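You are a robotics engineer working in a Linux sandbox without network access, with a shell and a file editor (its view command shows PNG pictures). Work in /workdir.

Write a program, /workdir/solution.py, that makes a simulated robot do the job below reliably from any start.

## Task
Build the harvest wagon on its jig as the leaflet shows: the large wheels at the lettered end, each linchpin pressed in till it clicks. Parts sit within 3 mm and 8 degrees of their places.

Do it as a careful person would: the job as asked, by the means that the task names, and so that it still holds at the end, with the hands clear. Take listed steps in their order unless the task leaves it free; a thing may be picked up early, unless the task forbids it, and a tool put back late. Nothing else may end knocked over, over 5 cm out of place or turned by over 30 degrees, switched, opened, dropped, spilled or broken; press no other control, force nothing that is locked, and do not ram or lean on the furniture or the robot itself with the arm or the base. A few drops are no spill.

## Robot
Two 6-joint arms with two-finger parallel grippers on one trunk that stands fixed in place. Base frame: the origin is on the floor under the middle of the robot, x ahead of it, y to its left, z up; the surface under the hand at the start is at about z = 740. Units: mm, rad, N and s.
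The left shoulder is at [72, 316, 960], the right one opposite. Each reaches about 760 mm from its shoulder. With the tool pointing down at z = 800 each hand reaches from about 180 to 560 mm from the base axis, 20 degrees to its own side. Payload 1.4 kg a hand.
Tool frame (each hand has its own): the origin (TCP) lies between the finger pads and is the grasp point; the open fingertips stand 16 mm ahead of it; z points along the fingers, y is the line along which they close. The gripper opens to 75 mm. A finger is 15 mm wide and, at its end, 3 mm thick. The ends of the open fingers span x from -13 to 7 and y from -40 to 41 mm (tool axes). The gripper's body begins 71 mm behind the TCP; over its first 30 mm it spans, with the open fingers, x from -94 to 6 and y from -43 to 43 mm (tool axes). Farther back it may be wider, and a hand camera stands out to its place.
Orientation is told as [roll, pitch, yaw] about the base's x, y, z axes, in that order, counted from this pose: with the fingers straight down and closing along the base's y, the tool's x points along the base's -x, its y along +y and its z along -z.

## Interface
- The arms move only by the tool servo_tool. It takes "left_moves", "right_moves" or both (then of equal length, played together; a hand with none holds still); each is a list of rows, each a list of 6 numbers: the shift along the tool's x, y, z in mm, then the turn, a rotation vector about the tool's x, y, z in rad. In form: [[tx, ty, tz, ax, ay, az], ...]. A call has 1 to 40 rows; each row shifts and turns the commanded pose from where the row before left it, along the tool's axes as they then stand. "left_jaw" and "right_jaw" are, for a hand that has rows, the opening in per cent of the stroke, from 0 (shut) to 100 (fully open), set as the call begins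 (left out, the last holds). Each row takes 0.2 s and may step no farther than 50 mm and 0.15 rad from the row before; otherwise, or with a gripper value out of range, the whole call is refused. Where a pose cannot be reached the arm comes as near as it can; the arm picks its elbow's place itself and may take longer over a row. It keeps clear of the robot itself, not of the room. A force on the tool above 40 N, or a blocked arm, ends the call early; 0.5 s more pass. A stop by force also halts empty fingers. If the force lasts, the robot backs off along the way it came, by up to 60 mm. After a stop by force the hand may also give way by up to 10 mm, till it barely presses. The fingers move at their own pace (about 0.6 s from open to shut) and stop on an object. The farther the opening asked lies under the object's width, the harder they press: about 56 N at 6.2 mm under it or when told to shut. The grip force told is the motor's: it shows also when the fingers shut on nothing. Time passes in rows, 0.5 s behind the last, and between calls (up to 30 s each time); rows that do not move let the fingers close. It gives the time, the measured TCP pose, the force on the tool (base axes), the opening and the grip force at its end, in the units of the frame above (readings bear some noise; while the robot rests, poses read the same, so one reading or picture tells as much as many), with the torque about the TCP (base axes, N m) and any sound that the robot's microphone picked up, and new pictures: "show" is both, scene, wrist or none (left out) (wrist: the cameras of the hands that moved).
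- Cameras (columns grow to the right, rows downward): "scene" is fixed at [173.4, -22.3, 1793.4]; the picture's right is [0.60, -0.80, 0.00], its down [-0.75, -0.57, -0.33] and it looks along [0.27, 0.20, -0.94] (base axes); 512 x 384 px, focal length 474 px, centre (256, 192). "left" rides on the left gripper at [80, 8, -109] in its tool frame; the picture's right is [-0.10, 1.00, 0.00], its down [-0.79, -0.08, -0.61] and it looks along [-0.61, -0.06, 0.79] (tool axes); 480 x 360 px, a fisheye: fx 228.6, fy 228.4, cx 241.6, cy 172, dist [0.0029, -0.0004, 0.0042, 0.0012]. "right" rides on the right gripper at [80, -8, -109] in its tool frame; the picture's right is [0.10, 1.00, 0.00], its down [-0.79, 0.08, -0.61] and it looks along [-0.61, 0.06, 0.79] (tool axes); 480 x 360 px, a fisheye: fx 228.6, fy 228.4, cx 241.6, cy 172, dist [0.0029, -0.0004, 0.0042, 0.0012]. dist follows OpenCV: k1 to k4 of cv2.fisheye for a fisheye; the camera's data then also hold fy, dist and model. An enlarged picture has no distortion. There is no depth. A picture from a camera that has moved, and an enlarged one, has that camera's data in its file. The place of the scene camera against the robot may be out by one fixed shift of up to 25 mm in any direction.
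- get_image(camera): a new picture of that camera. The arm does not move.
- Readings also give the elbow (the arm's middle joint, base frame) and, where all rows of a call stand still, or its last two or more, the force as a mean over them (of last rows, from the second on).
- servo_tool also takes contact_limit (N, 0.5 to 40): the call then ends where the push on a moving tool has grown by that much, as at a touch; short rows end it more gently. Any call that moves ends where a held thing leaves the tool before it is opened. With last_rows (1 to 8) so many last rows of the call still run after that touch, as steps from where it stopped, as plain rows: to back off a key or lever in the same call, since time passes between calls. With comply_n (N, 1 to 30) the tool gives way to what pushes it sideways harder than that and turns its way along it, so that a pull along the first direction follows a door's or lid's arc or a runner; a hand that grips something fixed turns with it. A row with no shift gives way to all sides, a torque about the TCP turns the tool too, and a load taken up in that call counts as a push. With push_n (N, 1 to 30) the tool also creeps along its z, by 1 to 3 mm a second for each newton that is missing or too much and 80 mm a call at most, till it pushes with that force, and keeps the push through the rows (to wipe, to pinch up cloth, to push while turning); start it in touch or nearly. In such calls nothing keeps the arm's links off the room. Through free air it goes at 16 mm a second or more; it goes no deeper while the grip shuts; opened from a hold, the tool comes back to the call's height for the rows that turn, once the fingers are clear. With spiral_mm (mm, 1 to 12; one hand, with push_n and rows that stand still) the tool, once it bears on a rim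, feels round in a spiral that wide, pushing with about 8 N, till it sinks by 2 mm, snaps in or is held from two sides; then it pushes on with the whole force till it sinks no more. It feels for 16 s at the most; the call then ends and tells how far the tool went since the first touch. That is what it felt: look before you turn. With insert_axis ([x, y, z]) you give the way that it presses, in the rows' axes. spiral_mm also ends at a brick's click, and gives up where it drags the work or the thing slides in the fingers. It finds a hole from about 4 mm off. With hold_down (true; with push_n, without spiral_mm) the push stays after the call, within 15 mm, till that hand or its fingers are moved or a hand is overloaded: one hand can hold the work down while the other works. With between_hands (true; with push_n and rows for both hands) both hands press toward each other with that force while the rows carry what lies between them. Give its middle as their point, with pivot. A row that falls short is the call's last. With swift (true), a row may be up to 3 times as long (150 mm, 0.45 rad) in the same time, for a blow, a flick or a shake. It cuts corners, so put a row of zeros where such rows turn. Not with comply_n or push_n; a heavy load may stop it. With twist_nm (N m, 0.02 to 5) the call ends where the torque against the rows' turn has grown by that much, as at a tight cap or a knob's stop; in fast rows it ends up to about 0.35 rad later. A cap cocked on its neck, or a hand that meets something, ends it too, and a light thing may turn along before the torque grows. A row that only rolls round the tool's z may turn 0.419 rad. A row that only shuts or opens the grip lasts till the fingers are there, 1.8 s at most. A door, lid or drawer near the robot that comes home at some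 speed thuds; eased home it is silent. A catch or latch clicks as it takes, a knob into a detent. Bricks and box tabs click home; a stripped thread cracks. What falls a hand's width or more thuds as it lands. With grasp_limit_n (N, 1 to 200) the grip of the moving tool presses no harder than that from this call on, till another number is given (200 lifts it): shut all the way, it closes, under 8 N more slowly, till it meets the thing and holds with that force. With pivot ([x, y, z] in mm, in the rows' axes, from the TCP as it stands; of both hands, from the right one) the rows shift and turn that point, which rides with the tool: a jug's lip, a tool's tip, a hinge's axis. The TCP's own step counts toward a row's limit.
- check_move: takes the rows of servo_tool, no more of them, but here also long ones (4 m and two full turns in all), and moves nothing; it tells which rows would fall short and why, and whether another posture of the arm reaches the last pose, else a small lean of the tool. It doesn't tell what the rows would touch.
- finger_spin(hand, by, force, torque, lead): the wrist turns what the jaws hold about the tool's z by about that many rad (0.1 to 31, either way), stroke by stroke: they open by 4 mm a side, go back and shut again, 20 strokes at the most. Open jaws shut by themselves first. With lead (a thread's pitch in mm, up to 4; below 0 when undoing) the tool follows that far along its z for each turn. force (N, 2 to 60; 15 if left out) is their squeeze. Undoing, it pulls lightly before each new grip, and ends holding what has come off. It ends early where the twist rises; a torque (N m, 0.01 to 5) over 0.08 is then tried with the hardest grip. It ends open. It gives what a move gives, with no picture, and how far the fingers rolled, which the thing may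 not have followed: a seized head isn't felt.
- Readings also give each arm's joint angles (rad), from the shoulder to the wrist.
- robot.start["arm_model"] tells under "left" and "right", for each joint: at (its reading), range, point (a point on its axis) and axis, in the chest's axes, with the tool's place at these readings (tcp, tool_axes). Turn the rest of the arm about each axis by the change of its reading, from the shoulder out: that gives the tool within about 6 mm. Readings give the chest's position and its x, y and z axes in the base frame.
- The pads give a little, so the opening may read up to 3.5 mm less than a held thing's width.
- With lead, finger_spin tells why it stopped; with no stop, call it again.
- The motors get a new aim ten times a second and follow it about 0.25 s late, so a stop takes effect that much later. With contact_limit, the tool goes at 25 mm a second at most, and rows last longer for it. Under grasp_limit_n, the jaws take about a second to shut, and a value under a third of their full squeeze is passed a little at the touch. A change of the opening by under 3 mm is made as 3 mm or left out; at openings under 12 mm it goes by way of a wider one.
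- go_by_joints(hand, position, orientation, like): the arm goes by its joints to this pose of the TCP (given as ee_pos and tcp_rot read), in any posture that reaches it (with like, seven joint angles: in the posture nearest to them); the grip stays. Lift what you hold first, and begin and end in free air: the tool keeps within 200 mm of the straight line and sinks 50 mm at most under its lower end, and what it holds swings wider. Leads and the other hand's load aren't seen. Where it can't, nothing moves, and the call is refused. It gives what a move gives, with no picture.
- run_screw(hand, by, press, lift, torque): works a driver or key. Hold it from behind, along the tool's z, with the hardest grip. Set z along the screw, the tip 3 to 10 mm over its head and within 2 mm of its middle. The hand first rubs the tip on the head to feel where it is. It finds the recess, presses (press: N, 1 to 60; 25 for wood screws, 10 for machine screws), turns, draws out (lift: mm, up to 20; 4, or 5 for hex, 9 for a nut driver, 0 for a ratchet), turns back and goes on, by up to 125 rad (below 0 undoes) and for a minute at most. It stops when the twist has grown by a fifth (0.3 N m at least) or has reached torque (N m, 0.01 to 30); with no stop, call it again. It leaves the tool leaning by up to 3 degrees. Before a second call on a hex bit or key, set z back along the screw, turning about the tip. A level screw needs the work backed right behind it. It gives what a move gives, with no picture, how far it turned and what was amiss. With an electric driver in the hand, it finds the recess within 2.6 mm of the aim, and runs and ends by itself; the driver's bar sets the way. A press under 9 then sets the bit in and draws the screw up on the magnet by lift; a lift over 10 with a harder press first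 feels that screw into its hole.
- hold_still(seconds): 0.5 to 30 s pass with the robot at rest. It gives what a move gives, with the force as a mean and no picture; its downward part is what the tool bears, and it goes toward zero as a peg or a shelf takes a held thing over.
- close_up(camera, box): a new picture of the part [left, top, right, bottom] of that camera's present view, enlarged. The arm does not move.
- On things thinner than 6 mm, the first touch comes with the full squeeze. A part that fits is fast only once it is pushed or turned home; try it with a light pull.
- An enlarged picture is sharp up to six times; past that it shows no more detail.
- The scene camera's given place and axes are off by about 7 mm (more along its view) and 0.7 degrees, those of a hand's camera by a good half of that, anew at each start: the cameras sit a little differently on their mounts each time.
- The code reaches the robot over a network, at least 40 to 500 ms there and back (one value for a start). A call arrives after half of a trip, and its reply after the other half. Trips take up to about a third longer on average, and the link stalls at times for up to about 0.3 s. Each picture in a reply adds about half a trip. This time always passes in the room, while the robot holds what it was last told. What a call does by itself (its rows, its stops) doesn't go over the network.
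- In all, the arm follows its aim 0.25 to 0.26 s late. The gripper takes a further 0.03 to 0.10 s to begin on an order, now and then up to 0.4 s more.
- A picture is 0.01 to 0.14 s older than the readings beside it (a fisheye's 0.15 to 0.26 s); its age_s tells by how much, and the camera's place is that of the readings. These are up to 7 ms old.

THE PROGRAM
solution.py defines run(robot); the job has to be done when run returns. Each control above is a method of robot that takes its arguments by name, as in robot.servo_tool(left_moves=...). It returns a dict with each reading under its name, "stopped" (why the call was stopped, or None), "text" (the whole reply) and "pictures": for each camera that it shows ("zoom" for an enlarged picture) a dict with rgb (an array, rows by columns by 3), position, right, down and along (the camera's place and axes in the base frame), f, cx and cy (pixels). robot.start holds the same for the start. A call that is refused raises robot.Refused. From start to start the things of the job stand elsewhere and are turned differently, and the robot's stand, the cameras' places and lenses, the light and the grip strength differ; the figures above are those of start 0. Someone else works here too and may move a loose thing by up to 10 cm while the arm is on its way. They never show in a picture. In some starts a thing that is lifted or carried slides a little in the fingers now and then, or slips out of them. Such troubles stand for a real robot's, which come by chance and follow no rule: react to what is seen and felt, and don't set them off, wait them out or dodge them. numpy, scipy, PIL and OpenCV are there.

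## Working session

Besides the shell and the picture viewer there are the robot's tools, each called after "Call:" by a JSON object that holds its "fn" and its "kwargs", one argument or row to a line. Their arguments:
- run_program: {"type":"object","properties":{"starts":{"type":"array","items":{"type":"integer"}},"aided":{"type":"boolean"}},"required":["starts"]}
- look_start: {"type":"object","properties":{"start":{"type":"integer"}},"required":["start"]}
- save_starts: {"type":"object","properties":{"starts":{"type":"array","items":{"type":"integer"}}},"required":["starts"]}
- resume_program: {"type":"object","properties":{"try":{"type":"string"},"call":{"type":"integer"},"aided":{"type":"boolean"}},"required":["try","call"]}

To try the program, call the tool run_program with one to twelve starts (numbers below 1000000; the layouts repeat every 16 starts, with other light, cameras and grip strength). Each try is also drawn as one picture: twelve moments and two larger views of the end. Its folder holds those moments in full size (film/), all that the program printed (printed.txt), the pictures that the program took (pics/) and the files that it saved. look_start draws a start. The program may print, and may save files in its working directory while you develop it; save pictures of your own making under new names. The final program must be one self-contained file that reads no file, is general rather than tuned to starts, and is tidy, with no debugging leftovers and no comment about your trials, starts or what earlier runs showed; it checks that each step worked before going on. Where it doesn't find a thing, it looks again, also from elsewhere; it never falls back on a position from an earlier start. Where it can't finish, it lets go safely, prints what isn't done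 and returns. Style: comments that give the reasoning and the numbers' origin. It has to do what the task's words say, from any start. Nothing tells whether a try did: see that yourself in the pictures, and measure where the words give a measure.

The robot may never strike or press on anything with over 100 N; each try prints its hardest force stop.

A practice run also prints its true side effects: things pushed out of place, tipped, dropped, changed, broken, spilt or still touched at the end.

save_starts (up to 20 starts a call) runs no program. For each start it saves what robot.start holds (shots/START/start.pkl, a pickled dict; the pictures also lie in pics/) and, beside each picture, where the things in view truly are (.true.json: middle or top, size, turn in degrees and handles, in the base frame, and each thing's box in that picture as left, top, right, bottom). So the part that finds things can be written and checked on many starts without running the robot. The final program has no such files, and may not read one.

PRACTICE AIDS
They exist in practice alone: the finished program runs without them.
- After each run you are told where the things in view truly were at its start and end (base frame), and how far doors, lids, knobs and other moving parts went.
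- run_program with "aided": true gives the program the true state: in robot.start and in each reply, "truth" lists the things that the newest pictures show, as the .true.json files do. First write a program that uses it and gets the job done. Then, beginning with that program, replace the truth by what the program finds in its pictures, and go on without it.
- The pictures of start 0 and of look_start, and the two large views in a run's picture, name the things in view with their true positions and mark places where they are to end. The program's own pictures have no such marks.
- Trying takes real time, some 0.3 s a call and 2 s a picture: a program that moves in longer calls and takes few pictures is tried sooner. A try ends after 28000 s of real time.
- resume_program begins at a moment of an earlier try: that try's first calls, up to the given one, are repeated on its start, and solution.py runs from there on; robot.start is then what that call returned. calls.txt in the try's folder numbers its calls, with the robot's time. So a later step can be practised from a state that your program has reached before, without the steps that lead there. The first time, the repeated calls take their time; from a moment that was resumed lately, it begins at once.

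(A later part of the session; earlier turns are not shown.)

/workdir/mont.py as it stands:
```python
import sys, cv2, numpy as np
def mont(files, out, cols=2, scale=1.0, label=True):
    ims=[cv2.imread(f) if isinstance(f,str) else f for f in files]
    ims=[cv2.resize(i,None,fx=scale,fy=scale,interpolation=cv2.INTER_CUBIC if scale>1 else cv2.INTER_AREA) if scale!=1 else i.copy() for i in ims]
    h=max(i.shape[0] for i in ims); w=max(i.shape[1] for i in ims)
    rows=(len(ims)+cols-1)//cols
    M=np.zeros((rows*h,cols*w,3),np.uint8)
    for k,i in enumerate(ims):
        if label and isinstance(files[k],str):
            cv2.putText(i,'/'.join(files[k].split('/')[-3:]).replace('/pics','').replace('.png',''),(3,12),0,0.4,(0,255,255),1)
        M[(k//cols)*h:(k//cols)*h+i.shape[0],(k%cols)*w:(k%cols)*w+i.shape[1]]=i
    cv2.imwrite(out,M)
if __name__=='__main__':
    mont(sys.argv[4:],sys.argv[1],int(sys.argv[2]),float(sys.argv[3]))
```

```bash
cd /workdir; cat src/parts.py src/cell.py
```

```text
# --------------------------------------------------------------------------------------------------- the parts
# All sizes were measured in enlarged pictures of the kit and of the gripper.

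BED_TOP, AXLE_RADIUS, AXLE_END, PIN_HOLE = 68.0, 4.5, 85.7, 76.5
AXLES = {'large wheel': (-62.0, 36.0), 'small wheel': (62.0, 30.0)}  # x and z; the lettered end is at -x
BOLSTER, HUB = 44.8, 12.0                                            # half their lengths along the axle
WHEEL_HOME = 57.5                                                    # the middle of the hub's play on the axle
SOCKETS = (30.0, 37.0)
KEEL = 27.0                                                          # half the width on which it rests, loose
ON_AXLE = turn(X, -90)                                               # lays z along the wagon's y


def wagon_shape():
    """The origin is on the table under the peg; x points to the headboard."""
    solids = [box((-95, 95), (-45, 45), (54, BED_TOP), 'red'), box((87, 95), (-45, 45), (67, 108), 'red'),
              lathe([(67, 4), (81.3, 4), (82.5, 2.8)], 'wood', sides=16),
              box((-52, 52), (-35.5, 35.5), (0, 42), 'wood', 0), box((-12, 12), (-52, 52), (0, 4)),     # jig
              box((-53, 53), (-KEEL, KEEL), (40, 54), 'wood', 0),
              box((90, 149), (-5, 5), (36, 44)), box((141, 149), (-20, 20), (36, 44)),                  # tongue
              box((-95.1, -94), (-38, 38), (55.5, 66.5))]                                               # letters
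    t = np.linspace(0, 2 * np.pi, 16, endpoint=False)
    for (x, z), s in itertools.product(AXLES.values(), (1, -1)):
        solids.append(lathe([(s * 40, AXLE_RADIUS), (s * (AXLE_END - 1), AXLE_RADIUS), (s * AXLE_END, 3.5)], 'wood',
                            place=shift((x, 0, z)) @ ON_AXLE, sides=24))
        rim = np.c_[1.8 * np.cos(t), s * PIN_HOLE + 1.8 * np.sin(t), np.sqrt(4.56 ** 2 - (1.8 * np.cos(t)) ** 2)]
        solids.append(Solid(np.vstack([rim, rim * (1, 1, 0)]) + (x, 0, z), 'bore', 3))
    solids += [box((x - 7, x + 7), (-BOLSTER, BOLSTER), (z - 8, 63), 'wood', 0.5) for x, z in AXLES.values()]
    solids += [box((x - 4.3, x + 4.3), (y - 4.3, y + 4.3), (67, BED_TOP + 0.02), 'socket')
               for x, y in itertools.product(*((-v, v) for v in SOCKETS))]
    return Shape(solids)


WAGON = wagon_shape()

# The gripper, a little larger than life. A finger is a wedge, given by sections: z, x from, x to, thickness.
WEDGE = [(16, -3.8, 7, 2.3), (4, -14, 7.3, 4.4), (-22, -37, 7.5, 11.5), (-66, -76, 8, 28)]
FINGERS = {s: Shape([Solid([(x, s * y, z) for z, x0, x1, thick in pair for x in (x0, x1) for y in (0, thick)])
                     for pair in zip(WEDGE, WEDGE[1:])]) for s in (1, -1)}
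PALM = Shape([box((-94, 7), (-44, 44), (-101, -68)),
              lathe([(-175, 33), (-100, 33)], place=shift(-44 * X), sides=10),                  # motor
              box((-20, 70), (-16, 16), (-135, -105)),                                          # camera's stalk
              Solid(apply(pose(rot(-0.66 * Y), (80, 0, -109)), box((-16, 16), (-25, 25), (-30, 3)).corners))])
PALM_CORNERS = np.vstack([PALM[0].corners, PALM[3].corners])
# The last 12 mm of each finger as its own camera sees them; they tell where that camera sits.
TIPS = {s: Shape([Solid([(x, s * y, z) for x, z, thick in ((5.5, 16, 1.7), (-3.6, 16, 2), (6.5, 15, 2), (7, 3, 4.6),
                                                          (-14.8, 3, 4.2)) for y in (0, thick)], 'black'),
                  box((-16, 8), (-s, 6 * s), (-20, 3.5))] + FINGERS[s][1:]) for s in (1, -1)}
TIP = np.array([1.5, 0, 16])   # the middle of the shut fingers' ends
PINCH = 10.0  # things are held this far ahead of the TCP, where the pads reach 6 mm beyond them on all sides


def as_balls(shape, spacings, radii):
    return np.vstack([np.insert(solid.skin(spacing), 3, radius, 1)
                      for solid, spacing, radius in zip(shape, spacings, radii)])


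# Only the fingertips are steered by eye, so the parts farther back get a wider berth.
FINGER_BALLS = {s: as_balls(FINGERS[s], (3, 5, 9), (0, 0.7, 2)) for s in (1, -1)}
PALM_BALLS = as_balls(PALM, (13, 25, 20, 10), (3, 6, 4, 2))


def gripper(T, opening, fingers=FINGERS):
    return [(fingers[s], T @ shift(s * opening / 2 * Y)) for s in (1, -1)] + [(PALM, T)]


def gripper_balls(opening):
    return np.vstack([FINGER_BALLS[s] + (0, s * opening / 2, 0, 0) for s in (1, -1)] + [PALM_BALLS])


class Grasp:
    """A tool pose in a part's frame: the spot `pad` (x, z) of the pads closes on `point`, where it is `width` wide."""

    def __init__(self, point, attitude, width, cost, pad=(0, PINCH)):
        self.point, self.width, self.cost = np.array(point, float), width, cost
        self.tool = shift(point) @ attitude @ shift((-pad[0], 0, -pad[1]))
        # The openings for coming in and for letting go; below 12 mm the fingers would first swing wider.
        self.opening, self.release = max(width + 7, 12.5), max(width + 4, 12.5)


class Kind:
    """A sort of thing: its shape, the turns that leave it alike, the ways to hold it and the ways it can rest."""

    def __init__(self, name, solids, grasps=(), spins=1, flip=None, tilts=(0,)):
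        self.name, self.shape, self.round = name, Shape(solids), spins > 2
        self.balls = as_balls(solids, [max(3, self.shape.radius / 8)] * len(solids), [0] * len(solids))
        alike = [turn(Z, 360 * i / spins) for i in range(spins)]
        self.alike = np.array(alike + ([T @ flip for T in alike] if flip is not None else []))
        itself = [(self.shape, np.eye(4))]
        self.grasps = [g for g in grasps if gap(carried(g.tool, gripper_balls(g.opening)), itself) > 1.5]
        rests = [turn(X, tilt) @ shift(-self.shape.centre) for tilt in tilts]
        self.rests = [shift(-apply(T, self.balls[:, :3])[:, 2].min() * Z) @ T for T in rests]

    def resting_on(self, point, ray):
        """All the poses in which it would rest at the height of `point`, with its middle on the ray through it."""
        return [shift(point + (ray / ray[2] - Z) * apply(T, self.shape.centre)[2]) @ turn(Z, yaw) @ T
                for T in self.rests for yaw in np.arange(0, 360, 350 / self.shape.radius)]

    def nose(self, T, way):
        """The point of its axis that leads when the thing goes that way from this pose."""
        ahead = np.sign(way @ T[:3, 2])
        return Z * ahead * (self.balls[:, 2] * ahead).max()


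def from_above(lean, roll=0):
    """The tool's attitude when it closes along y and comes down z, leaning about y and rolled about x (degrees)."""
    return turn(X, roll) @ turn(Y, lean) @ pose(DOWN)


def wheel_kind(name, R):
    """The axis is z. Held across its tread it can go all the way home; by its faces it can be reached from afar."""
    solids = [lathe([(-4.4, R - 0.6), (-3.8, R), (3.8, R), (4.4, R - 0.6)], 'black', sides=40),
              lathe([(-4.43, R - 1.85), (4.43, R - 1.85)], 'white', sides=40),
              lathe([(-4.46, R - 6), (4.46, R - 6)], sides=20),                                 # web and spokes
              lathe([(-HUB, 9), (HUB, 9)], 'white', sides=24)]
    grasps = [Grasp(0 * X, from_above(90 + a), 2 * R, abs(a) / 60 + (z - 10) / 10, (0, z))
              for a in range(-90, 91, 15) for z in (10, 12.5)]
    grasps += [Grasp((R - 5) * X, turn(X, 90) @ from_above(90 + a), 8.8, 1 + abs(a) / 60, (0, 11)) for a in range(-60, 61, 15)]
    # It rests on its tread, on its hub's end, or propped on both.
    return Kind(name, solids, grasps, 48, turn(X, 180), (90, 0, np.degrees(np.arctan2(HUB - 4.4, R - 9.6))))


def pin_kind():
    """The origin is under the head. The shaft serves to lend it to the other hand."""
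    solids = [lathe([(0, 3.7), (1.8, 5.5), (12, 5.5), (15, 3.5)], 'black', sides=24),
              lathe([(-13, 0.6), (-11, 1.6), (0.5, 1.6)], 'steel', sides=12)]
    grasps = [Grasp(z * Z, from_above(a), width, cost + abs(a) / 150, (1.5, 13))
              for z, width, cost, leans in ((7.5, 11, 0, range(-135, 136, 15)), (11, 11, 0.2, range(-135, 136, 15)),
                                            (-9, 3.2, 0, range(60, 301, 15))) for a in (np.array(leans) + 180) % 360 - 180]
    # End to end it can be taken from right beside something, but only to be laid down elsewhere.
    grasps += [Grasp(1 * Z, turn(X, s * 90) @ from_above(90), 28, 2, (3, 13)) for s in (1, -1)]
    return Kind('linchpin', solids, grasps, 48, tilts=(90,))


def pumpkin_kind():
    """Eight lobes, whose grooves are 8 per cent deep, and a stem."""
    profile = [(0, 15.7), (5.3, 23), (15, 26.1), (25, 26.1), (34.7, 23), (40, 15.7)]
    t = np.radians(np.linspace(-22.5, 22.5, 7))
    arc = np.c_[np.cos(t), np.sin(t), 0 * t] * (0.92 + 0.08 * np.cos(4 * t))[:, None]
    lobe = np.vstack([np.vstack([r * arc, 0 * Z]) + z * Z for z, r in profile])
    solids = [Solid(apply(turn(Z, a), lobe), 'orange') for a in range(0, 360, 45)]
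    solids.append(lathe([(39.8, 4), (52, 2.8)], 'stem', sides=12))
    grasps = [Grasp((20 + abs(roll) / 10) * Z, from_above(a, roll), 52.5, abs(a) / 90 + abs(roll) / 20, (0, 8 + abs(roll) / 10))
              for a in range(-120, 121, 12) for roll in (0, -15, 15, -30, 30)]
    return Kind('pumpkin', solids, grasps, 48, tilts=(0, 90))


def side_kind():
    """The origin is midway between the stakes' feet; x runs along the rails."""
    solids = [box((-77.8, 77.8), (-4.35, 4.35), z, 'white') for z in ((13.4, 25.4), (37.7, 50))]
    solids += [box((x - 4, x + 4), (-3.9, 3.9), (0, 53), 'wood') for x in (-SOCKETS[0], SOCKETS[0])]
    grasps = [Grasp((x, 0, 43.5), from_above(a), 8.7, abs(a) / 90 + abs(x) / 25)
              for x in (0, -15, 15, -45, 45) for a in range(-60, 61, 10)]
    # Lying flat, it is taken across both rails.
    grasps += [Grasp((x, 0, 31.7), turn(X, s * 90) @ from_above(a), 36.6, 1 + abs(a) / 90, (0, 13))
               for x in (0, -55, 55) for s in (1, -1) for a in (0, -30, 30)]
    return Kind('stake side', solids, grasps, 2, tilts=(0, 90))


LARGE, SMALL = wheel_kind('large wheel', 27.9), wheel_kind('small wheel', 21.9)
PIN, PUMPKIN, SIDE = pin_kind(), pumpkin_kind(), side_kind()
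RACK = Kind('rack', [box((-100, 100), (-50, 50), (0, 16), 'wood')])
BLOCK = Kind('pin block', [box((-85, 85), (-20, 20), (0, 16), 'wood')],
             [Grasp((x, 0, 10), from_above(a), 40, abs(a) / 90 + abs(x) / 50) for x in range(-60, 61, 20) for a in (-30, 0, 30)], 2)
BLOCK_HOLES = [shift((x, 0, 16)) for x in (-63, -21, 21, 63)]


def rack_places(mirror):
    """Where a rack holds its parts. The two racks are mirror images."""
    return {LARGE: shift((-58, -30 * mirror, 34.5)) @ ON_AXLE, SMALL: shift((52, -30 * mirror, 28.5)) @ ON_AXLE,
            SIDE: shift((0, 30 * mirror, 3))}


# ---------------------------------------------------------------------------------------- what is on the table

NEEDED = {RACK: 2, BLOCK: 1, LARGE: 2, SMALL: 2, SIDE: 2, PUMPKIN: 1, PIN: 4}
HOLDERS = {RACK, BLOCK}
RESTING = np.array([8, 8, 1.5, 0.03, 0.03, 0.2])   # how far a thing that rests on something may be off its guess
# Real things score 0.55 to 0.85 and shadows up to 0.35. Seen edge on against its pale rack, a stake side may score 0.4.
SURE, SURE_IN_RACK = 0.48, 0.35
# The robot's trunk as the cameras show it: the beam that the arms stand on, its column, the mast and the shoulders.
TRUNK = Shape([box((-70, 171), (-425, 425), (797, 861)), box((-70, 80), (-100, 100), (0, 800)), box((-70, 40), (-60, 60), (860, 1800))]
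              + [box((15, 105), (y - 45, y + 45), (860, 1000)) for y in (-300, 300)])


class Thing:
    def __init__(self, kind, T, score=1.0):
        self.kind, self.pose, self.score = kind, T, score
        self.mounted, self.setbacks = False, 0

    @property
    def body(self):
        return self.kind.shape, self.pose

    @property
    def centre(self):
        return apply(self.pose, self.kind.shape.centre)

    def gap_to(self, other):
        return gap(carried(self.pose, self.kind.balls), [other.body])


class TopView:
    """A picture laid flat on the plane `height` above the table and sorted by colour, against the table's green."""
    CELL = 2.5
    GRID = np.stack(np.meshgrid(np.arange(160, 1000, CELL), np.arange(-650, 750, CELL), indexing='ij'), -1)

    def __init__(self, picture, height):
        points = np.insert(self.GRID, 2, TABLE + height, 2)
        pixels = picture.project(points.reshape(-1, 3)).reshape(self.GRID.shape)
        seen = picture.inside(pixels)
        F = features(picture.sample(pixels))
        green = seen & (F[..., 2] / 0.9 - F[..., 1] / 1.8 > 0.1) & (F[..., 1] < 0.05)
        light, warm, yellow = np.moveaxis(F - (np.median(F[green], 0) if green.any() else features(RGB[0])), -1, 0)
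        # The bounds lie between the materials' values in features().
        self.red = seen & (warm > 1.1) & (yellow < 0.1)
        self.orange = seen & (warm > 0.9) & (yellow > 0.3)
        self.wood = seen & (warm > 0.25) & (warm < 1.0) & (yellow > -0.03) & (light > -0.2)
        self.white = seen & (warm - yellow > 0.15) & (warm < 0.5) & (yellow < 0) & (light > 0.05)
        self.table = seen & (np.abs(warm) < 0.13) & (light > -0.3) & ~self.white
        # Black things are told from shadows by being darker than all round them, within a wheel's width.
        around = cv2.morphologyEx(light, cv2.MORPH_CLOSE, np.ones((9, 9), np.uint8))
        self.black = seen & (around - light > 0.16) & (light < -0.12) & (warm < 0.8)
        self.contrast = np.abs(light)

    def blobs(self, mask, least, most):
        """The points of each patch of that area (mm²), those that stand out most from the table first."""
        _, labels, stats, _ = cv2.connectedComponentsWithStats(mask.astype(np.uint8))
        patches = [labels == i for i, cells in enumerate(stats[:, cv2.CC_STAT_AREA]) if i and least < cells * self.CELL ** 2 < most]
        return [self.GRID[patch] for patch in sorted(patches, key=lambda patch: -self.contrast[patch].max())]

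    def slabs(self, mask, size, most):
        """Poses on the table of the oblongs of this size that the mask fills best and the table borders."""
        image = mask.astype(np.float32) - self.table
        k = np.arange(-48, 49) * self.CELL
        offsets = np.stack(np.meshgrid(k, k, indexing='ij'), -1)
        scores, yaws = [], np.arange(0, 180, 6)
        for yaw in yaws:
            outside = (np.abs(offsets @ turn(Z, yaw)[:2, :2]) - np.array(size) / 2).max(-1)
            inner, border = outside < 0, (outside > 2) & (outside < 12)
            scores.append(cv2.filter2D(image, -1, (inner / inner.sum() - border / border.sum()).astype(np.float32)))
        best, score, found = np.argmax(scores, 0), np.max(scores, 0), []
        while len(found) < most and score.max() > 0.8:   # of a possible 2
            i = np.unravel_index(score.argmax(), score.shape)
            found.append(shift((*self.GRID[i], TABLE)) @ turn(Z, yaws[best[i]]))
            score[np.linalg.norm(self.GRID - self.GRID[i], axis=-1) < 70] = 0
        return found


class Cell:
    """The wagon, the things round it and the two hands, in a world frame that the wagon fixes."""

    def __init__(self, robot):
        self.robot, self.things, self.sightings = robot, [], []
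        self.base = np.eye(4)   # the robot's base frame in the world
        self.wagon, self.scene, self.leaflet, self.clicks = None, None, [], 0
        self.hands = [Hand(self, 'left'), Hand(self, 'right')]

    def read(self, reply):
        self.clicks += 'heard: snap' in reply['text']
        for hand in self.hands:
            hand.read(reply)
            hand.carry()

    def play(self, ways, **options):
        """Moves one hand or both through their joints' aims. A stop or a shortfall is Trouble."""
        rows = {hand.side: hand.rows(aims) for hand, aims in ways.items()}
        for batch in np.array_split(range(n := max(map(len, rows.values()))), (n + 39) // 40):
            moves = {f'{side}_moves': [own[i] if i < len(own) else [0] * 6 for i in batch] for side, own in rows.items()}
            reply = self.robot.servo_tool(**moves, **options)
            self.read(reply)
            if reply['stopped'] or 'out of reach' in reply['text']:
                for hand in ways:
                    hand.rest()
                raise Trouble(reply['stopped'] or 'a pose was out of reach')

    def other(self, hand):
        return self.hands[hand is self.hands[0]]

    def all_of(self, kind):
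        return [thing for thing in self.things if thing.kind is kind]

    def missing(self):
        return [kind for kind, number in NEEDED.items() if len(self.all_of(kind)) < number]

    def bodies(self, *without):
        return ([thing.body for thing in self.things if thing not in without]
                + [(WAGON, self.wagon)] * (self.wagon is not None and WAGON not in without))

    def scenery(self, *without):
        """All that may hide an edge or lie behind it."""
        return self.bodies(*without) + [body for hand in self.hands if hand not in without for body in hand.bodies()] + self.leaflet

    def surroundings(self):
        """What the arms keep away from, besides the job's own things.

        The table ends about 370 mm left of the wagon and a wall follows. To the right of the job's things lies
        other work: it is low near the robot, and a leaflet stands farther back. Fingertips may brush the table.
        """
        y = self.wagon[1, 3]
        right = min([y - 330] + [thing.centre[1] - 60 for thing in self.things]) - 90
        room_ = Shape([box((0, 1500), (-1500, 1500), (0, TABLE - 2)), box((-500, 1500), (y + 480, 1500), (0, 2000)),
                       box((180, 1500), (-1500, right), (0, TABLE + 90)), box((560, 1500), (-1500, right), (0, 1100))])
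        return [(room_, np.eye(4)), (TRUNK, self.base)] + self.leaflet

    # ---- calibration

    def sight_wagon(self, pictures, spread, search):
        """Fits the wagon to pictures of one camera and corrects that camera's pose in them. None if it isn't seen."""
        centre = apply(self.wagon, 50 * Z)
        fit = Fit(pictures, [(WAGON, self.wagon)], self.scenery(WAGON), centre, spread, search=search,
                  rounds=(8, 6, 4, 3, 1.5) if search > 10 else (4, 2.5, 1.5))
        if fit.agreement < 0.55 or fit.count < 50:
            return None
        for picture in pictures:
            picture.camera = inv(fit.motion) @ picture.camera
        return fit

    def calibrate(self):
        """Least squares for the base's pose and the arms' errors, from all the camera poses that the wagon gave."""
        centre = apply(self.wagon, 50 * Z)
        usual = np.r_[np.zeros(6), USUAL_ERRORS, USUAL_ERRORS]
        spread = np.r_[30, 30, 8, 0.004, 0.008, 0.06, ERROR_SPREAD, ERROR_SPREAD]
        # Backlash and bending that the model lacks leave about 0.8 mm and 0.2 degrees.
        slack = np.diag([0.8 ** 2] * 3 + [0.0035 ** 2] * 3)
        for _ in range(3):
            x = np.concatenate([twist_of(self.base, centre)] + [hand.errors for hand in self.hands])
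            normal, pull = np.diag(spread ** -2), (usual - x) / spread ** 2
            for hand, q, camera, covariance in self.sightings:
                T, arm = hand.tool_at(q), hand.jacobian(q + hand.bend(q), apply(inv(self.base), centre))
                tilt = np.c_[np.cross(T[:3, :3].T, centre - apply(T, PINCH * Z)), T[:3, :3].T].T
                own = np.c_[arm, arm * hand.levers(q), tilt]
                J = np.hstack([np.eye(6)] + [own * (hand is other) for other in self.hands])
                weighted = J.T @ np.linalg.inv(covariance + slack)
                normal += weighted @ J
                pull += weighted @ twist_of(camera @ inv(T @ hand.mount), centre)
            x += np.linalg.solve(normal, pull)
            self.base = motion(x[:6], centre)
            for hand, errors in zip(self.hands, np.split(x[6:], 2)):
                hand.errors = errors

    # ---- finding things

    def find_wagon(self, picture):
        view = TopView(picture, BED_TOP)
        best = None
        for slab, yaw in itertools.product(view.slabs(view.red, (190, 90), 2), (0, 180)):
            T = slab @ turn(Z, yaw)
            fit = Fit([picture], [(WAGON, T)], self.scenery(), T[:3, 3], (20, 20, 20, 0.04, 0.04, 0.1), search=20)
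            if fit.agreement > 0.5 and fit.count > (best[0] if best else 50):
                best = fit.count, fit.motion @ T
        if best:
            T = best[1]
            self.wagon = shift((*T[:2, 3], TABLE)) @ turn(Z, np.degrees(np.arctan2(T[1, 0], T[0, 0])))

    def best_of(self, kind, guesses, pictures, search, without=(), least=SURE):
        """The thing at the guess that scores best after fitting; None if no guess is borne out."""
        others, picture, ranked = self.scenery(*without), pictures[-1], []
        for T in guesses:
            scale = picture.scale(T[:3, 3])
            line = Outline(picture, (kind.shape, T), others, np.clip(kind.shape.radius * scale / 10, 1.5, 6))
            if len(line.points) > 8:
                ranked.append((line.best_shift(max(search * scale, 2))[1] if len(guesses) > 1 else 1, len(ranked), T))
        found = []
        for _, _, T in sorted(ranked, reverse=True)[:5]:
            fit = Fit(pictures, [(kind.shape, T)], others, apply(T, kind.shape.centre), RESTING, search=search,
                      rounds=(6, 4, 3, 1.5))
            DEV.setdefault('cands', []).append((kind.name, fit.motion @ T, getattr(picture, "call", 0), fit.agreement, fit.score, fit.count, fit.expected))  #D
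            if fit.score > least and fit.count >= max(15, fit.expected / 3):
                found.append(Thing(kind, fit.motion @ T, fit.score))
        return max(found, key=lambda thing: thing.score, default=None)

    def adopt(self, found):
        """Adds those of the things found that are missing and have room where they seem to be, the surest first."""
        for thing in sorted(filter(None, found), key=lambda thing: -thing.score):
            rivals = [known for known in self.things if (known.kind in HOLDERS) == (thing.kind in HOLDERS)]
            if thing.kind in self.missing() and self.near_job(thing.centre) and all(thing.gap_to(known) > -2 for known in rivals):
                self.things.append(thing)

    def near_job(self, point):
        """The kit is laid out round the wagon; what lies elsewhere belongs to the floor, the robot or other work."""
        x, y, _ = point - self.wagon[:3, 3]
        return -300 < x < 300 and -480 < y < 400

    def survey(self, eye, wide):
        """Seeks whatever is missing. Colours suggest the places; a model's fit to an enlargement decides."""
        if HOLDERS & set(self.missing()):
            view = TopView(wide, 16)
            for kind, size, mask in ((RACK, (200, 100), view.wood | view.white), (BLOCK, (170, 40), view.wood)):
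                if kind in self.missing():
                    self.adopt([self.best_of(kind, [T], [wide], 10) for T in view.slabs(mask, size, NEEDED[kind] + 2)])
        for rack in self.all_of(RACK):
            if {LARGE, SMALL, SIDE} & set(self.missing()) and eye.sees(rack.centre):
                self.adopt(self.contents(rack, eye))
        for kind in (PUMPKIN, SIDE, LARGE, SMALL, PIN):
            for thing in self.strays(kind, eye, wide) if kind in self.missing() else ():
                self.adopt([thing])
                if kind not in self.missing():
                    break

    def contents(self, rack, eye):
        """The wheels and the stake side in a rack, by the arrangement that explains its picture best."""
        pictures = [eye.zoom(rack.centre + 20 * Z, 270)]
        inside = [thing for thing in self.things if thing is not rack and thing.gap_to(rack) < 1]
        ways = [[self.best_of(kind, [rack.pose @ turn(Z, yaw) @ T], pictures, 3, inside, SURE_IN_RACK)
                 for kind, T in rack_places(mirror).items()] for yaw in (0, 180) for mirror in (1, -1)]
        return max(ways, key=lambda found: sum(thing.score for thing in found if thing))

    def strays(self, kind, eye, wide):
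        """Tries this kind of thing on each patch of its colours that no known thing explains."""
        view, origin, radius = TopView(wide, 10), wide.camera[:3, 3], kind.shape.radius
        mask = {PUMPKIN: view.orange, PIN: view.black, SIDE: view.white}.get(kind, view.black | view.white)
        rays = np.insert(view.GRID[mask], 2, TABLE + 10, 1) - origin
        behind = cast(self.scenery(), origin, rays / np.linalg.norm(rays, axis=1)[:, None])[1]
        mask[mask] = np.isin(behind, [MATERIAL[name] for name in ('table', 'wood', 'red')])
        if kind is not PIN:   # joins up a wheel's spokes or a side's rails
            mask = cv2.morphologyEx(mask.astype(np.uint8), cv2.MORPH_CLOSE, np.ones((7, 7), np.uint8))
        blobs = [blob for blob in view.blobs(mask, radius ** 2 / 5, 8 * radius ** 2) if self.near_job(np.r_[blob.mean(0), 0])]
        for blob in blobs[:14]:
            ray = unit(np.r_[blob.mean(0), TABLE + 10] - origin)
            under = origin + ray * cast(self.bodies(), origin, ray[None])[0][0]
            guesses = kind.resting_on(under, ray)
            if under[2] > TABLE + 1:   # it may also lie on the table, in front of what the ray meets
                guesses += kind.resting_on(origin + ray * (TABLE - origin[2]) / ray[2], ray)
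            if kind is PIN:
                guesses += [T for block in self.all_of(BLOCK) for T in block.pose @ BLOCK_HOLES
                            if length(np.cross(apply(T, 7.5 * Z) - origin, ray)) < 12]
            yield self.best_of(kind, guesses, [eye.zoom(under + 10 * ray / ray[2], 3 * radius + 40)], 4 + radius / 5)

    def find_leaflet(self, picture):
        """The white patch beyond the wagon's tongue. It leans back by about 30 degrees, so a prism on that patch,
        leaning by 20, holds it."""
        view = TopView(picture, 0)
        x, y = np.moveaxis(view.GRID - self.wagon[:2, 3], -1, 0)
        blob = max(view.blobs(view.white & (x > 155) & (x < 420) & (np.abs(y) < 330), 5000, np.inf), key=len, default=None)
        if blob is not None:
            corners = blob[ConvexHull(blob).vertices]
            prism = Solid([(x + 0.35 * z, y, TABLE + z) for x, y in corners for z in (0, 300)])
            self.leaflet = [(Shape([prism]), np.eye(4))]
```

```bash
cd /workdir; cat lg.sh ov.py t31.py; grep -n -B12 -A14 "fingers missed" runs/033_start51/dev.txt | cut -c1-200 | head -70; echo ------; grep -n -B10 -A8 "fingers missed" runs/033_start58/dev.txt | cut -c1-200 | head -60
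```

```text
# lg.sh RUN START FROM-PATTERN [exclude]
sed -n "/$3/,\$p" runs/$(printf %03d $1)_start$2/dev.txt | grep -v "^  File\|^    \|^$\|Traceback${4:+\\|$4}" | sed 's/  */ /g; s/\[ /[/g; s/ \]/]/g' | cut -c1-170
"""ov.py RUN START cols scale calls... : pictures with the fits' marks"""
import sys,glob,pickle,cv2,numpy as np
from mont import mont
d=glob.glob(f'runs/{int(sys.argv[1]):03d}_start{sys.argv[2]}')[0]; D=pickle.load(open(d+'/log.pkl','rb'))
files=sorted((f for f in glob.glob(d+'/pics/*.png') if '/000_' not in f),key=lambda f:int(f.split('/')[-1].split('_')[0]))
FILES={}
for i,l in enumerate(D['log']):
    if isinstance(l[2],dict):
        for c in l[2]['pictures']: FILES.setdefault(i+1,[]).append(files.pop(0))
FILES[0]=[d+'/pics/000_scene.png']
cols,k=int(sys.argv[3]),float(sys.argv[4]); ims=[]
for a in sys.argv[5:]:
    plain=a.endswith('p'); a=a.rstrip('p')
    for n in range(int(a.split('-')[0]),int(a.split('-')[-1])+1):
        for f in FILES.get(n,[]):
            im=cv2.resize(cv2.imread(f),None,fx=k,fy=k,interpolation=cv2.INTER_CUBIC if k>=1 else cv2.INTER_AREA)
            for call,name,who,ag,P,F,N,S in ([] if plain else D['marks'] or []):
                if call==n and (who!='best_of' or ag>.55):
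                    r=np.abs(((F-P)*N).sum(1))
                    for (u,v),g in zip(P,(r<1.2)&(S>.25)): cv2.circle(im,(int(((u+.5)*k-.5)*16),int(((v+.5)*k-.5)*16)),12,(255,120,0) if g else (255,0,255),-1,cv2.LINE_AA,4)
            cv2.putText(im,str(n),(3,14),0,0.5,(0,255,255),1); ims.append(im)
mont(ims,'v/a.png',cols,1); print(len(ims))
from dev import *
L=pickle.load(open(sys.argv[1]+'/log.pkl','rb'))['log']
for n in range(int(sys.argv[2]),int(sys.argv[3])+1):
    name,k,o=L[n-1]
    if name in('servo_tool','go_by_joints'):
        print(n,name[:5],{a[:6]:(len(v),np.sum(v,0)[:3].round().tolist()) if 'moves' in a else v for a,v in k.items() if 'moves' in a or 'jaw' in a},*[f"{s[0]} {np.array(o[s+'_ee_pos']).round()} F{np.array(o[s+'_ft_force']).round()} q{np.delete(o[s+'_joint angles'],2).round(2)}" for s in ('left','right')])
119-[142 326s] TEXT ['heard: snap'] None
120-[142 326s]    stroke 18 [ 0.9  0.7 -0.6] [-5.5 -4.1  4.1]
121-[145 330s]   fit PIN look_at pics [145] agree 1.00 n 51/51 move [0.17 0.74 0.08] [-0.27 -0.11  0.27] sd [0.55 0.46 1.63]
122-[145 330s]    miss [-0.18  0.81  0.  ] short 0.09 tilt [-0.5   0.03  0.37]
123-[147 335s] ===== rear right linchpin
124-[147 335s] pick linchpin [351.29 339.25 745.46] left lean 0.0 [-0. -0. -9.] 3.2
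125-[151 358s]   fit PIN look_at pics [151] agree 0.84 n 66/85 move [-2.07  1.04  0.71] [ 0.02 -0.19 -1.26] sd [0.86 0.14 1.56]
126-[152 363s]       settle [-0.11  0.03 -0.34] lead [ 0.2 -2.2 -0.6  0.7 -0.4  1.3]
127-[153 363s]   fit PIN look_at pics [153] agree 0.90 n 61/71 move [-0.58  0.04  0.67] [-0.02 -0.17 -0.14] sd [1.03 0.2  1.52]
128-[154 366s]       settle [ 0.63 -0.11 -0.29] lead [ 0.2 -2.4 -0.7  1.9 -0.   2. ]
129-[154 366s]    at [-0.64 -0.09  0.29  0.   -0.    0.  ]
130-[155 368s]    opening 0.0 3.2
131:[155 368s] TROUBLE rear right linchpin the fingers missed the linchpin
132-[161 380s] pick linchpin [348.65 340.32 746.84] left lean 22.0 [-0. -0. -9.] 3.2
133-[164 398s]   fit PIN look_at pics [164] agree 0.00 n 0/82 move [0. 0. 0.] [0. 0. 0.] sd [6. 6. 3.]
134-[164 398s] TROUBLE rear right linchpin the linchpin is not where it was
135-[189 421s] pick linchpin [414.3  302.43 745.69] left lean 15.0 [-0. -0. -9.] 3.2
136-[193 441s]   fit PIN look_at pics [193] agree 0.90 n 74/84 move [-2.34  2.22  0.36] [ 0.04 -0.17 -2.99] sd [0.91 0.18 1.23]
137-[194 447s]       settle [-0.6  -0.46 -0.06] lead [-0.2 -2.  -1.5  2.1  0.1  1.5]
138-[195 447s]   fit PIN look_at pics [195] agree 0.82 n 59/77 move [-0.19 -0.99  0.2 ] [-0.04  0.01  0.09] sd [1.   0.18 1.09]
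139-[196 450s]       settle [ 0.   -0.23  0.42] lead [-0.4 -2.  -0.4  0.2  0.1  1.1]
140-[196 450s]    at [-0.07 -0.22 -0.41 -0.    0.   -0.  ]
141-[197 452s]    opening 1.8 3.2
142-[199 453s]   fit PIN check_grip pics [199] agree 0.92 n 49/53 move [ 0.23  0.09 -0.6 ] [ 0.13 -0.86 -0.09] sd [0.95 0.24 0.93]
143-[199 453s]    grip [ 1.41  0.05 13.64] [ 0.03 -0.87  0.08]
144-[199 453s] hand over [372.47   4.94 888.33] leans [np.float64(34.0), np.float64(36.0)] [ 0.  0. 11.] 11
145-[202 463s]   fit PIN check_grip pics [202] agree 0.90 n 43/48 move [ 0.05 -0.01 -0.14] [ 0.22 -0.23  0.08] sd [0.61 0.61 1.15]
------
83-[111 195s]   fit LARGE look_at pics [111] agree 1.00 n 177/177 move [-1.29 -0.2   0.19] [-0.04 -0.15 -0.88] sd [0.23 1.02 1.08]
84-[111 195s]    miss [-0.41 -0.    0.54] short 0.2 tilt [-0.52 -0.34 -0.15]
85-[111 195s] ===== rear left linchpin
86-[111 195s] pick linchpin [381.51 227.8  745.47] right lean 30.0 [-0. -0. -9.] 3.2
87-[116 235s]   fit PIN look_at pics [116] agree 0.83 n 61/79 move [ 0.2  -0.33  0.53] [0.02 0.15 0.57] sd [0.58 1.25 1.7 ]
88-[117 240s]       settle [-0.98  0.34  0.38] lead [-0.2  0.9 -1.   0.3  1.2  0.5]
89-[118 240s]   fit PIN look_at pics [118] agree 0.76 n 34/48 move [-0.19 -0.48  0.69] [ 0.06  0.15 -0.08] sd [1.02 1.55 2.12]
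90-[119 242s]       settle [-0.17  0.31  1.22] lead [-0.7  2.  -2.   1.1 -0.   0.2]
91-[119 242s]    at [-0.29 -0.79 -0.95  0.    0.   -0.  ]
92-[120 244s]    opening 0.0 3.2
93:[120 244s] TROUBLE rear left linchpin the fingers missed the linchpin
94-[126 260s] pick linchpin [381.52 226.99 746.69] left lean 45.0 [0.  0.  7.5] 11
95-[130 283s]   fit PIN look_at pics [130] agree 0.98 n 42/43 move [ 1.37 12.3  -1.82] [-0.14 -0.29 -4.2 ] sd [2.01 0.88 0.75]
96-[131 288s]       settle [-0.57  0.19 -0.64] lead [ 1.1 -0.  -0.1 -1.7  0.9  0.7]
97-[132 288s]   fit PIN look_at pics [132] agree 1.00 n 38/38 move [-0.13 -0.38 -0.3 ] [-0.02 -0.02 -0.07] sd [1.98 1.17 0.52]
98-[133 290s]       settle [-1.51  0.33  0.97] lead [ 1.5  2.7 -2.6 -1.8  0.8 -0. ]
99-[134 293s]       settle [0.29 0.56 0.79] lead [ 1.9  3.7 -3.4 -0.4  0.5  0.2]
100-[134 293s]    at [-0.55  0.63 -0.57 -0.   -0.    0.  ]
101-[135 294s]    opening 9.4 11
```

```bash
cd /workdir; python3 ov.py 33 51 4 0.6 151 153 156-165 ; python3 t31.py runs/033_start51 152 163 | cut -c1-260; grep -n "opening" runs/033_start*/dev.txt | awk '{print $NF, $(NF-1)}' | sort | uniq -c
```

```text
3
152 servo {'left_m': (20, [3.0, 0.0, 29.0])} l [332. 340. 772.] F[-1.  0.  0.] q[-0.11  0.47  2.15  0.5   1.59 -0.13] r [ 246. -298. 1010.] F[1. 0. 0.] q[-0.01 -0.12  1.83  1.48  1.55  0.01]
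154 servo {'left_m': (11, [1.0, -0.0, 14.0])} l [333. 340. 758.] F[-1. -1. -0.] q[-0.11  0.5   2.17  0.44  1.59 -0.13] r [ 246. -298. 1010.] F[0. 1. 1.] q[-0.01 -0.12  1.83  1.48  1.55  0.01]
155 servo {'left_m': (3, [0.0, 0.0, 0.0]), 'left_j': 0.0} l [332. 340. 758.] F[-1. -2.  0.] q[-0.11  0.5   2.17  0.44  1.59 -0.13] r [ 245. -298. 1010.] F[ 2. -0. -0.] q[-0.01 -0.12  1.83  1.48  1.55  0.01]
156 servo {'left_m': (10, [-0.0, 0.0, -0.0])} l [334. 339. 759.] F[-1.  0. -0.] q[-0.11  0.5   2.17  0.44  1.59 -0.14] r [ 245. -298. 1010.] F[ 0.  0. -0.] q[-0.01 -0.12  1.83  1.48  1.55  0.01]
157 servo {'left_m': (3, [0.0, 0.0, 0.0]), 'left_j': 16.666666666666668} l [334. 340. 759.] F[-1.  0.  0.] q[-0.11  0.5   2.17  0.44  1.59 -0.14] r [ 245. -298. 1010.] F[0. 1. 1.] q[-0.01 -0.12  1.83  1.48  1.55  0.01]
158 servo {'left_m': (9, [-3.0, -0.0, -44.0])} l [334. 338. 800.] F[ 0. -1. -1.] q[-0.11  0.4   2.11  0.61  1.59 -0.12] r [ 245. -298. 1010.] F[ 0.  1. -0.] q[-0.01 -0.12  1.83  1.48  1.55  0.01]
159 servo {'left_m': (10, [93.0, 190.0, -202.0])} l [ 238.  522. 1008.] F[-0. -0. -2.] q[-0.77  0.15  1.56  1.42  1.6  -0.75] r [ 245. -298. 1010.] F[1. 0. 1.] q[-0.01 -0.12  1.83  1.48  1.55  0.01]
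160 go_by {} l [ 238.  521. 1009.] F[-0. -1. -1.] q[-0.77  0.15  1.55  1.42  1.6  -0.75] r [ 245. -298. 1010.] F[ 2.  0. -0.] q[-0.01 -0.12  1.83  1.48  1.55  0.01]
161 go_by {} l [ 239.  521. 1009.] F[-0. -1. -1.] q[-0.77  0.15  1.55  1.42  1.6  -0.75] r [ 245. -298. 1010.] F[0. 0. 0.] q[-0.01 -0.12  1.83  1.48  1.55  0.01]
162 servo {'left_m': (10, [-89.0, -128.0, 237.0]), 'left_j': 16.666666666666668} l [332. 365. 800.] F[-0.  1.  1.] q[-0.37  0.52  1.97  0.78  1.24 -0.42] r [ 245. -299. 1010.] F[-1.  0.  0.] q[-0.01 -0.12  1.83  1.48  1.56  0.01]
163 servo {'left_m': (17, [0.0, 0.0, 0.0])} l [331. 363. 798.] F[-0.  0.  0.] q[-0.36  0.53  1.97  0.78  1.23 -0.42] r [ 245. -299. 1010.] F[0. 1. 1.] q[-0.01 -0.12  1.83  1.48  1.56  0.01]
      4 11 9.2
      1 11 9.3
     16 11 9.4
      2 11 9.5
      2 3.2 0.0
      7 3.2 1.6
      4 3.2 1.8
      2 3.2 2.0
      1 40 39.2
      1 43.8 42.5
      3 43.8 42.6
      3 43.8 42.8
      1 43.8 42.9
      1 52.5 50.3
      1 52.5 50.4
      1 55.8 54.3
      2 55.8 54.4
      2 55.8 54.6
      6 55.8 54.7
      1 55.8 54.8
      2 8.7 8.0
      2 8.7 8.1
      1 8.8 8.6
```

View /workdir/v/a.png

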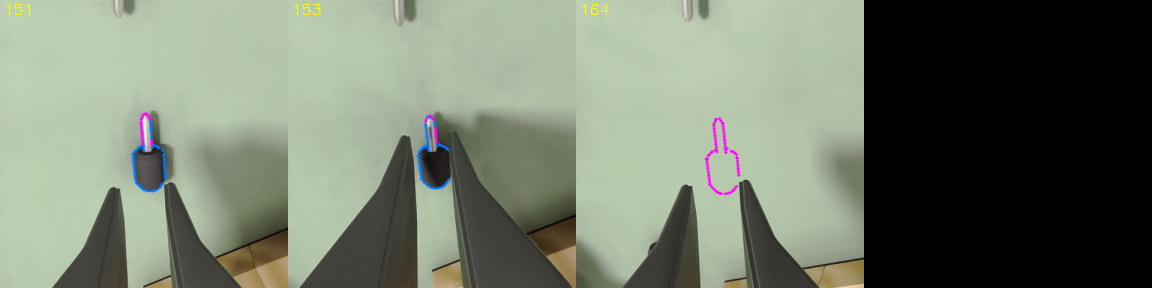

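```bash
cd /workdir; for s in 48 49 51 58 59 61; do awk '/pick linchpin/{p=$0; f=1} f&&/look_at/{split($0,a,"move "); m=m " " substr(a[2],1,22)} f&&/   at /{t=substr($0,16,28)} f&&/ grip /{print substr(p,12,80) "|" m "|" t "|" substr($0,16,28); f=0; m=""} /TROUBLE/{f=0;m=""}' runs/033_start$s/dev.txt | sed 's/  */ /g; s/pick linchpin//'; done; grep -n "TROUBLE\|lay down\|=====" runs/033_start61/dev.txt | cut -c1-150
```

```text
 [290.87 225.09 756.98] left lean 0.0 [ 0. 0. 11.] 11| [-1.19 -1.66 0.44] [- [-0.27 -0.07 0.55] [-|t [ 0.53 0.04 0.07 -0. -|rip [ 1.16 0.03 12.75] [-0.
 [312.51 84.12 745.46] left lean 0.0 [-0. -0. -9.] 3.2| [-1.07 -2.49 1.36] [- [0.36 0.85 0.7 ] [-0.1|t [-0.61 0.37 0.01 0. |rip [ 1.69 0.06 12.94] [-0.
 [427.72 323.46 745.41] left lean 17.0 [0. 0. 7.5] 11| [-3.18 0.27 -0.5 ] [- [-0.15 0.1 0.19] [-|t [-0.53 -0.98 -1.48 0.01 |rip [ 2.31 0.02 13.83] [ 0.
 [343.05 247.75 745.44] left lean 15.0 [0. 0. 7.5] 11| [-1.31 -1.84 1.31] [- [0.07 0.04 0. ] [-0.2|t [-0.36 0.38 -0.31 -0. -|rip [ 1.93 -0.01 13.1 ] [0.0
 [404.39 349.63 745.56] left lean 45.0 [0. 0. 7.5] 11| [-1.36 2.16 -0.13] [- [-0.08 0.43 0.01] [ |t [-1.9 -0.61 0.13 0. -|rip [ 2.77 -0.19 13.47] [-0.
 [328.74 149.13 756.92] left lean 0.0 [ 0. 0. 11.] 11| [-1.33 0.47 0.64] [- [-0.74 -0.15 0.36] [0|t [ 0.3 0.41 0.1 -0. |rip [ 1.2 -0.07 12.68] [0.0
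 [414.3 302.43 745.69] left lean 15.0 [-0. -0. -9.] 3.2| [-2.34 2.22 0.36] [ [-0.19 -0.99 0.2 ] [-|t [-0.07 -0.22 -0.41 -0. |rip [ 1.41 0.05 13.64] [ 0.
 [291.8 337.61 745.44] left lean 17.0 [0. 0. 7.5] 11| [-3.16 0.55 0.99] [0 [-0.29 0.79 0.57] [0|t [-0.37 -0.05 -1.62 -0. -|rip [ 2.09 0.02 13.68] [-0.
 [395.18 -85.23 745.76] right lean 0.0 [-0. -0. -9.] 3.2| [ 1.33 -0.43 0.76] [ [-0.18 0.04 -0.14] [ |t [ 0.27 -0.42 -0.25 0. |rip [ 1.45 0.02 13.03] [ 0.
 [354.91 105.67 745.44] left lean 15.0 [-0. -0. -9.] 3.2| [-0.78 0.81 1.41] [- [-0.59 -0.29 0.4 ] [-|t [ 0.19 0.27 0.14 -0. |rip [ 0.58 0.06 13.61] [ 0.
 [381.52 226.99 746.69] left lean 45.0 [0. 0. 7.5] 11| [ 1.37 12.3 -1.82] [- [-0.13 -0.38 -0.3 ] [-|t [-0.55 0.63 -0.57 -0. -|rip [ 2.19 -0.06 13.43] [0.0
 [356.16 159.39 745.56] left lean 21.0 [-0. -0. -9.] 3.2| [ 0.26 -0.43 0.06] [- [ 0.55 0.43 -0.47] [-|t [-0.69 -0.3 -0.79 0. -|rip [ 2.12 -0.02 13.37] [ 0.
 [266.63 43.16 745.55] right lean 15.0 [-0. -0. -9.] 3.2| [-0.66 0.74 1.67] [0 [-0.23 -0.26 0.18] [0|t [-0.86 -0.07 -0.58 -0. -|rip [ 1.77 -0.08 13.95] [-0.
 [260.1 102.11 745.43] left lean 15.0 [-0. -0. -9.] 3.2| [ 0.08 -1.99 0.89] [- [0.3 0.27 0.41] [-0.1|t [ 0.06 0.46 -0.46 -0. -|rip [ 1.49 -0. 13.92] [-0.
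 [390.67 259.53 756.73] left lean 0.0 [ 0. 0. 11.] 11| [-0.68 -1.12 0.93] [ [-0.16 0.76 0.15] [0|t [ 0.61 -0.7 0.46 0. |rip [ 1.08 -0.03 12.81] [-0.
 [391.36 170.93 756.97] left lean 0.0 [ 0. 0. 11.] 11| [-1. -0.85 0.6 ] [0 [-0.1 0.93 0.68] [ |t [-0.17 -0.04 -0.95 -0. -|rip [ 1.83 -0.11 13.42] [ 0.
 [304.6 54.67 757.1 ] left lean 0.0 [ 0. 0. 11.] 11| [ 0.02 -0.84 0.07] [ [ 0.01 -0.41 -0.07] [ |t [ 0.07 0.11 -0.01 -0. -|rip [ 1.75 -0.15 13.06] [0.1
 [231.74 27.18 745.44] left lean 21.0 [-0. -0. -9.] 3.2| [ 0.32 -1.73 0.62] [- [-0.1 0.64 -0.05] [-|t [-0.84 -0.25 -0.39 -0. -|rip [ 1.99 -0.13 13.56] [-0.
  [447.7 -9.43 745.42] right lean 30.0 [-0. -0. -9.] 3.2| [-0.78 0.49 -0.65] [- [ 0.1 0.4 -0.52] [-|at [ 0.35 -0.98 -0.48 -0. |grip [ 1.98 -0.09 13.15] [ 0
  [248.09 282.96 745.54] left lean 17.0 [0. 0. 7.5] 11| [-0.91 0.38 -0.08] [ [-0.01 -0.45 -0.27] [ |at [-0.73 0.22 -1.99 -0. |grip [ 3.46 -0.11 14.41] [ 0
21:[58 96s] ===== rear left wheel
52:[84 159s] ===== rear right wheel
84:[110 219s] ===== rear left linchpin
123:[149 331s] ===== rear right linchpin
179:[209 496s] ===== front left wheel
364:[337 823s] TROUBLE front left wheel the front left wheel does not go in
519:[444 1093s] ===== front right wheel
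567:[490 1224s] ===== front left linchpin
577:[502 1263s] lay down [442.   -11.41 745.83]
578:[506 1290s] TROUBLE front left linchpin the linchpin has to be taken anew
581:[523 1324s] TROUBLE front left linchpin the linchpin is not where it was
640:[611 1516s] ===== front right linchpin
685:[663 1660s] lay down [243.4  214.83 748.14]
686:[667 1683s] TROUBLE front right linchpin the linchpin has to be taken anew
687:[682 1699s] TROUBLE front right linchpin no linchpin can be found and reached
688:[684 1707s] TROUBLE front right linchpin no linchpin can be found and reached
689:[686 1716s] TROUBLE front right linchpin no linchpin can be found and reached
690:[688 1725s] TROUBLE front right linchpin no linchpin can be found and reached
691:[690 1735s] TROUBLE front right linchpin no linchpin can be found and reached
692:[692 1744s] TROUBLE front right linchpin no linchpin can be found and reached
```

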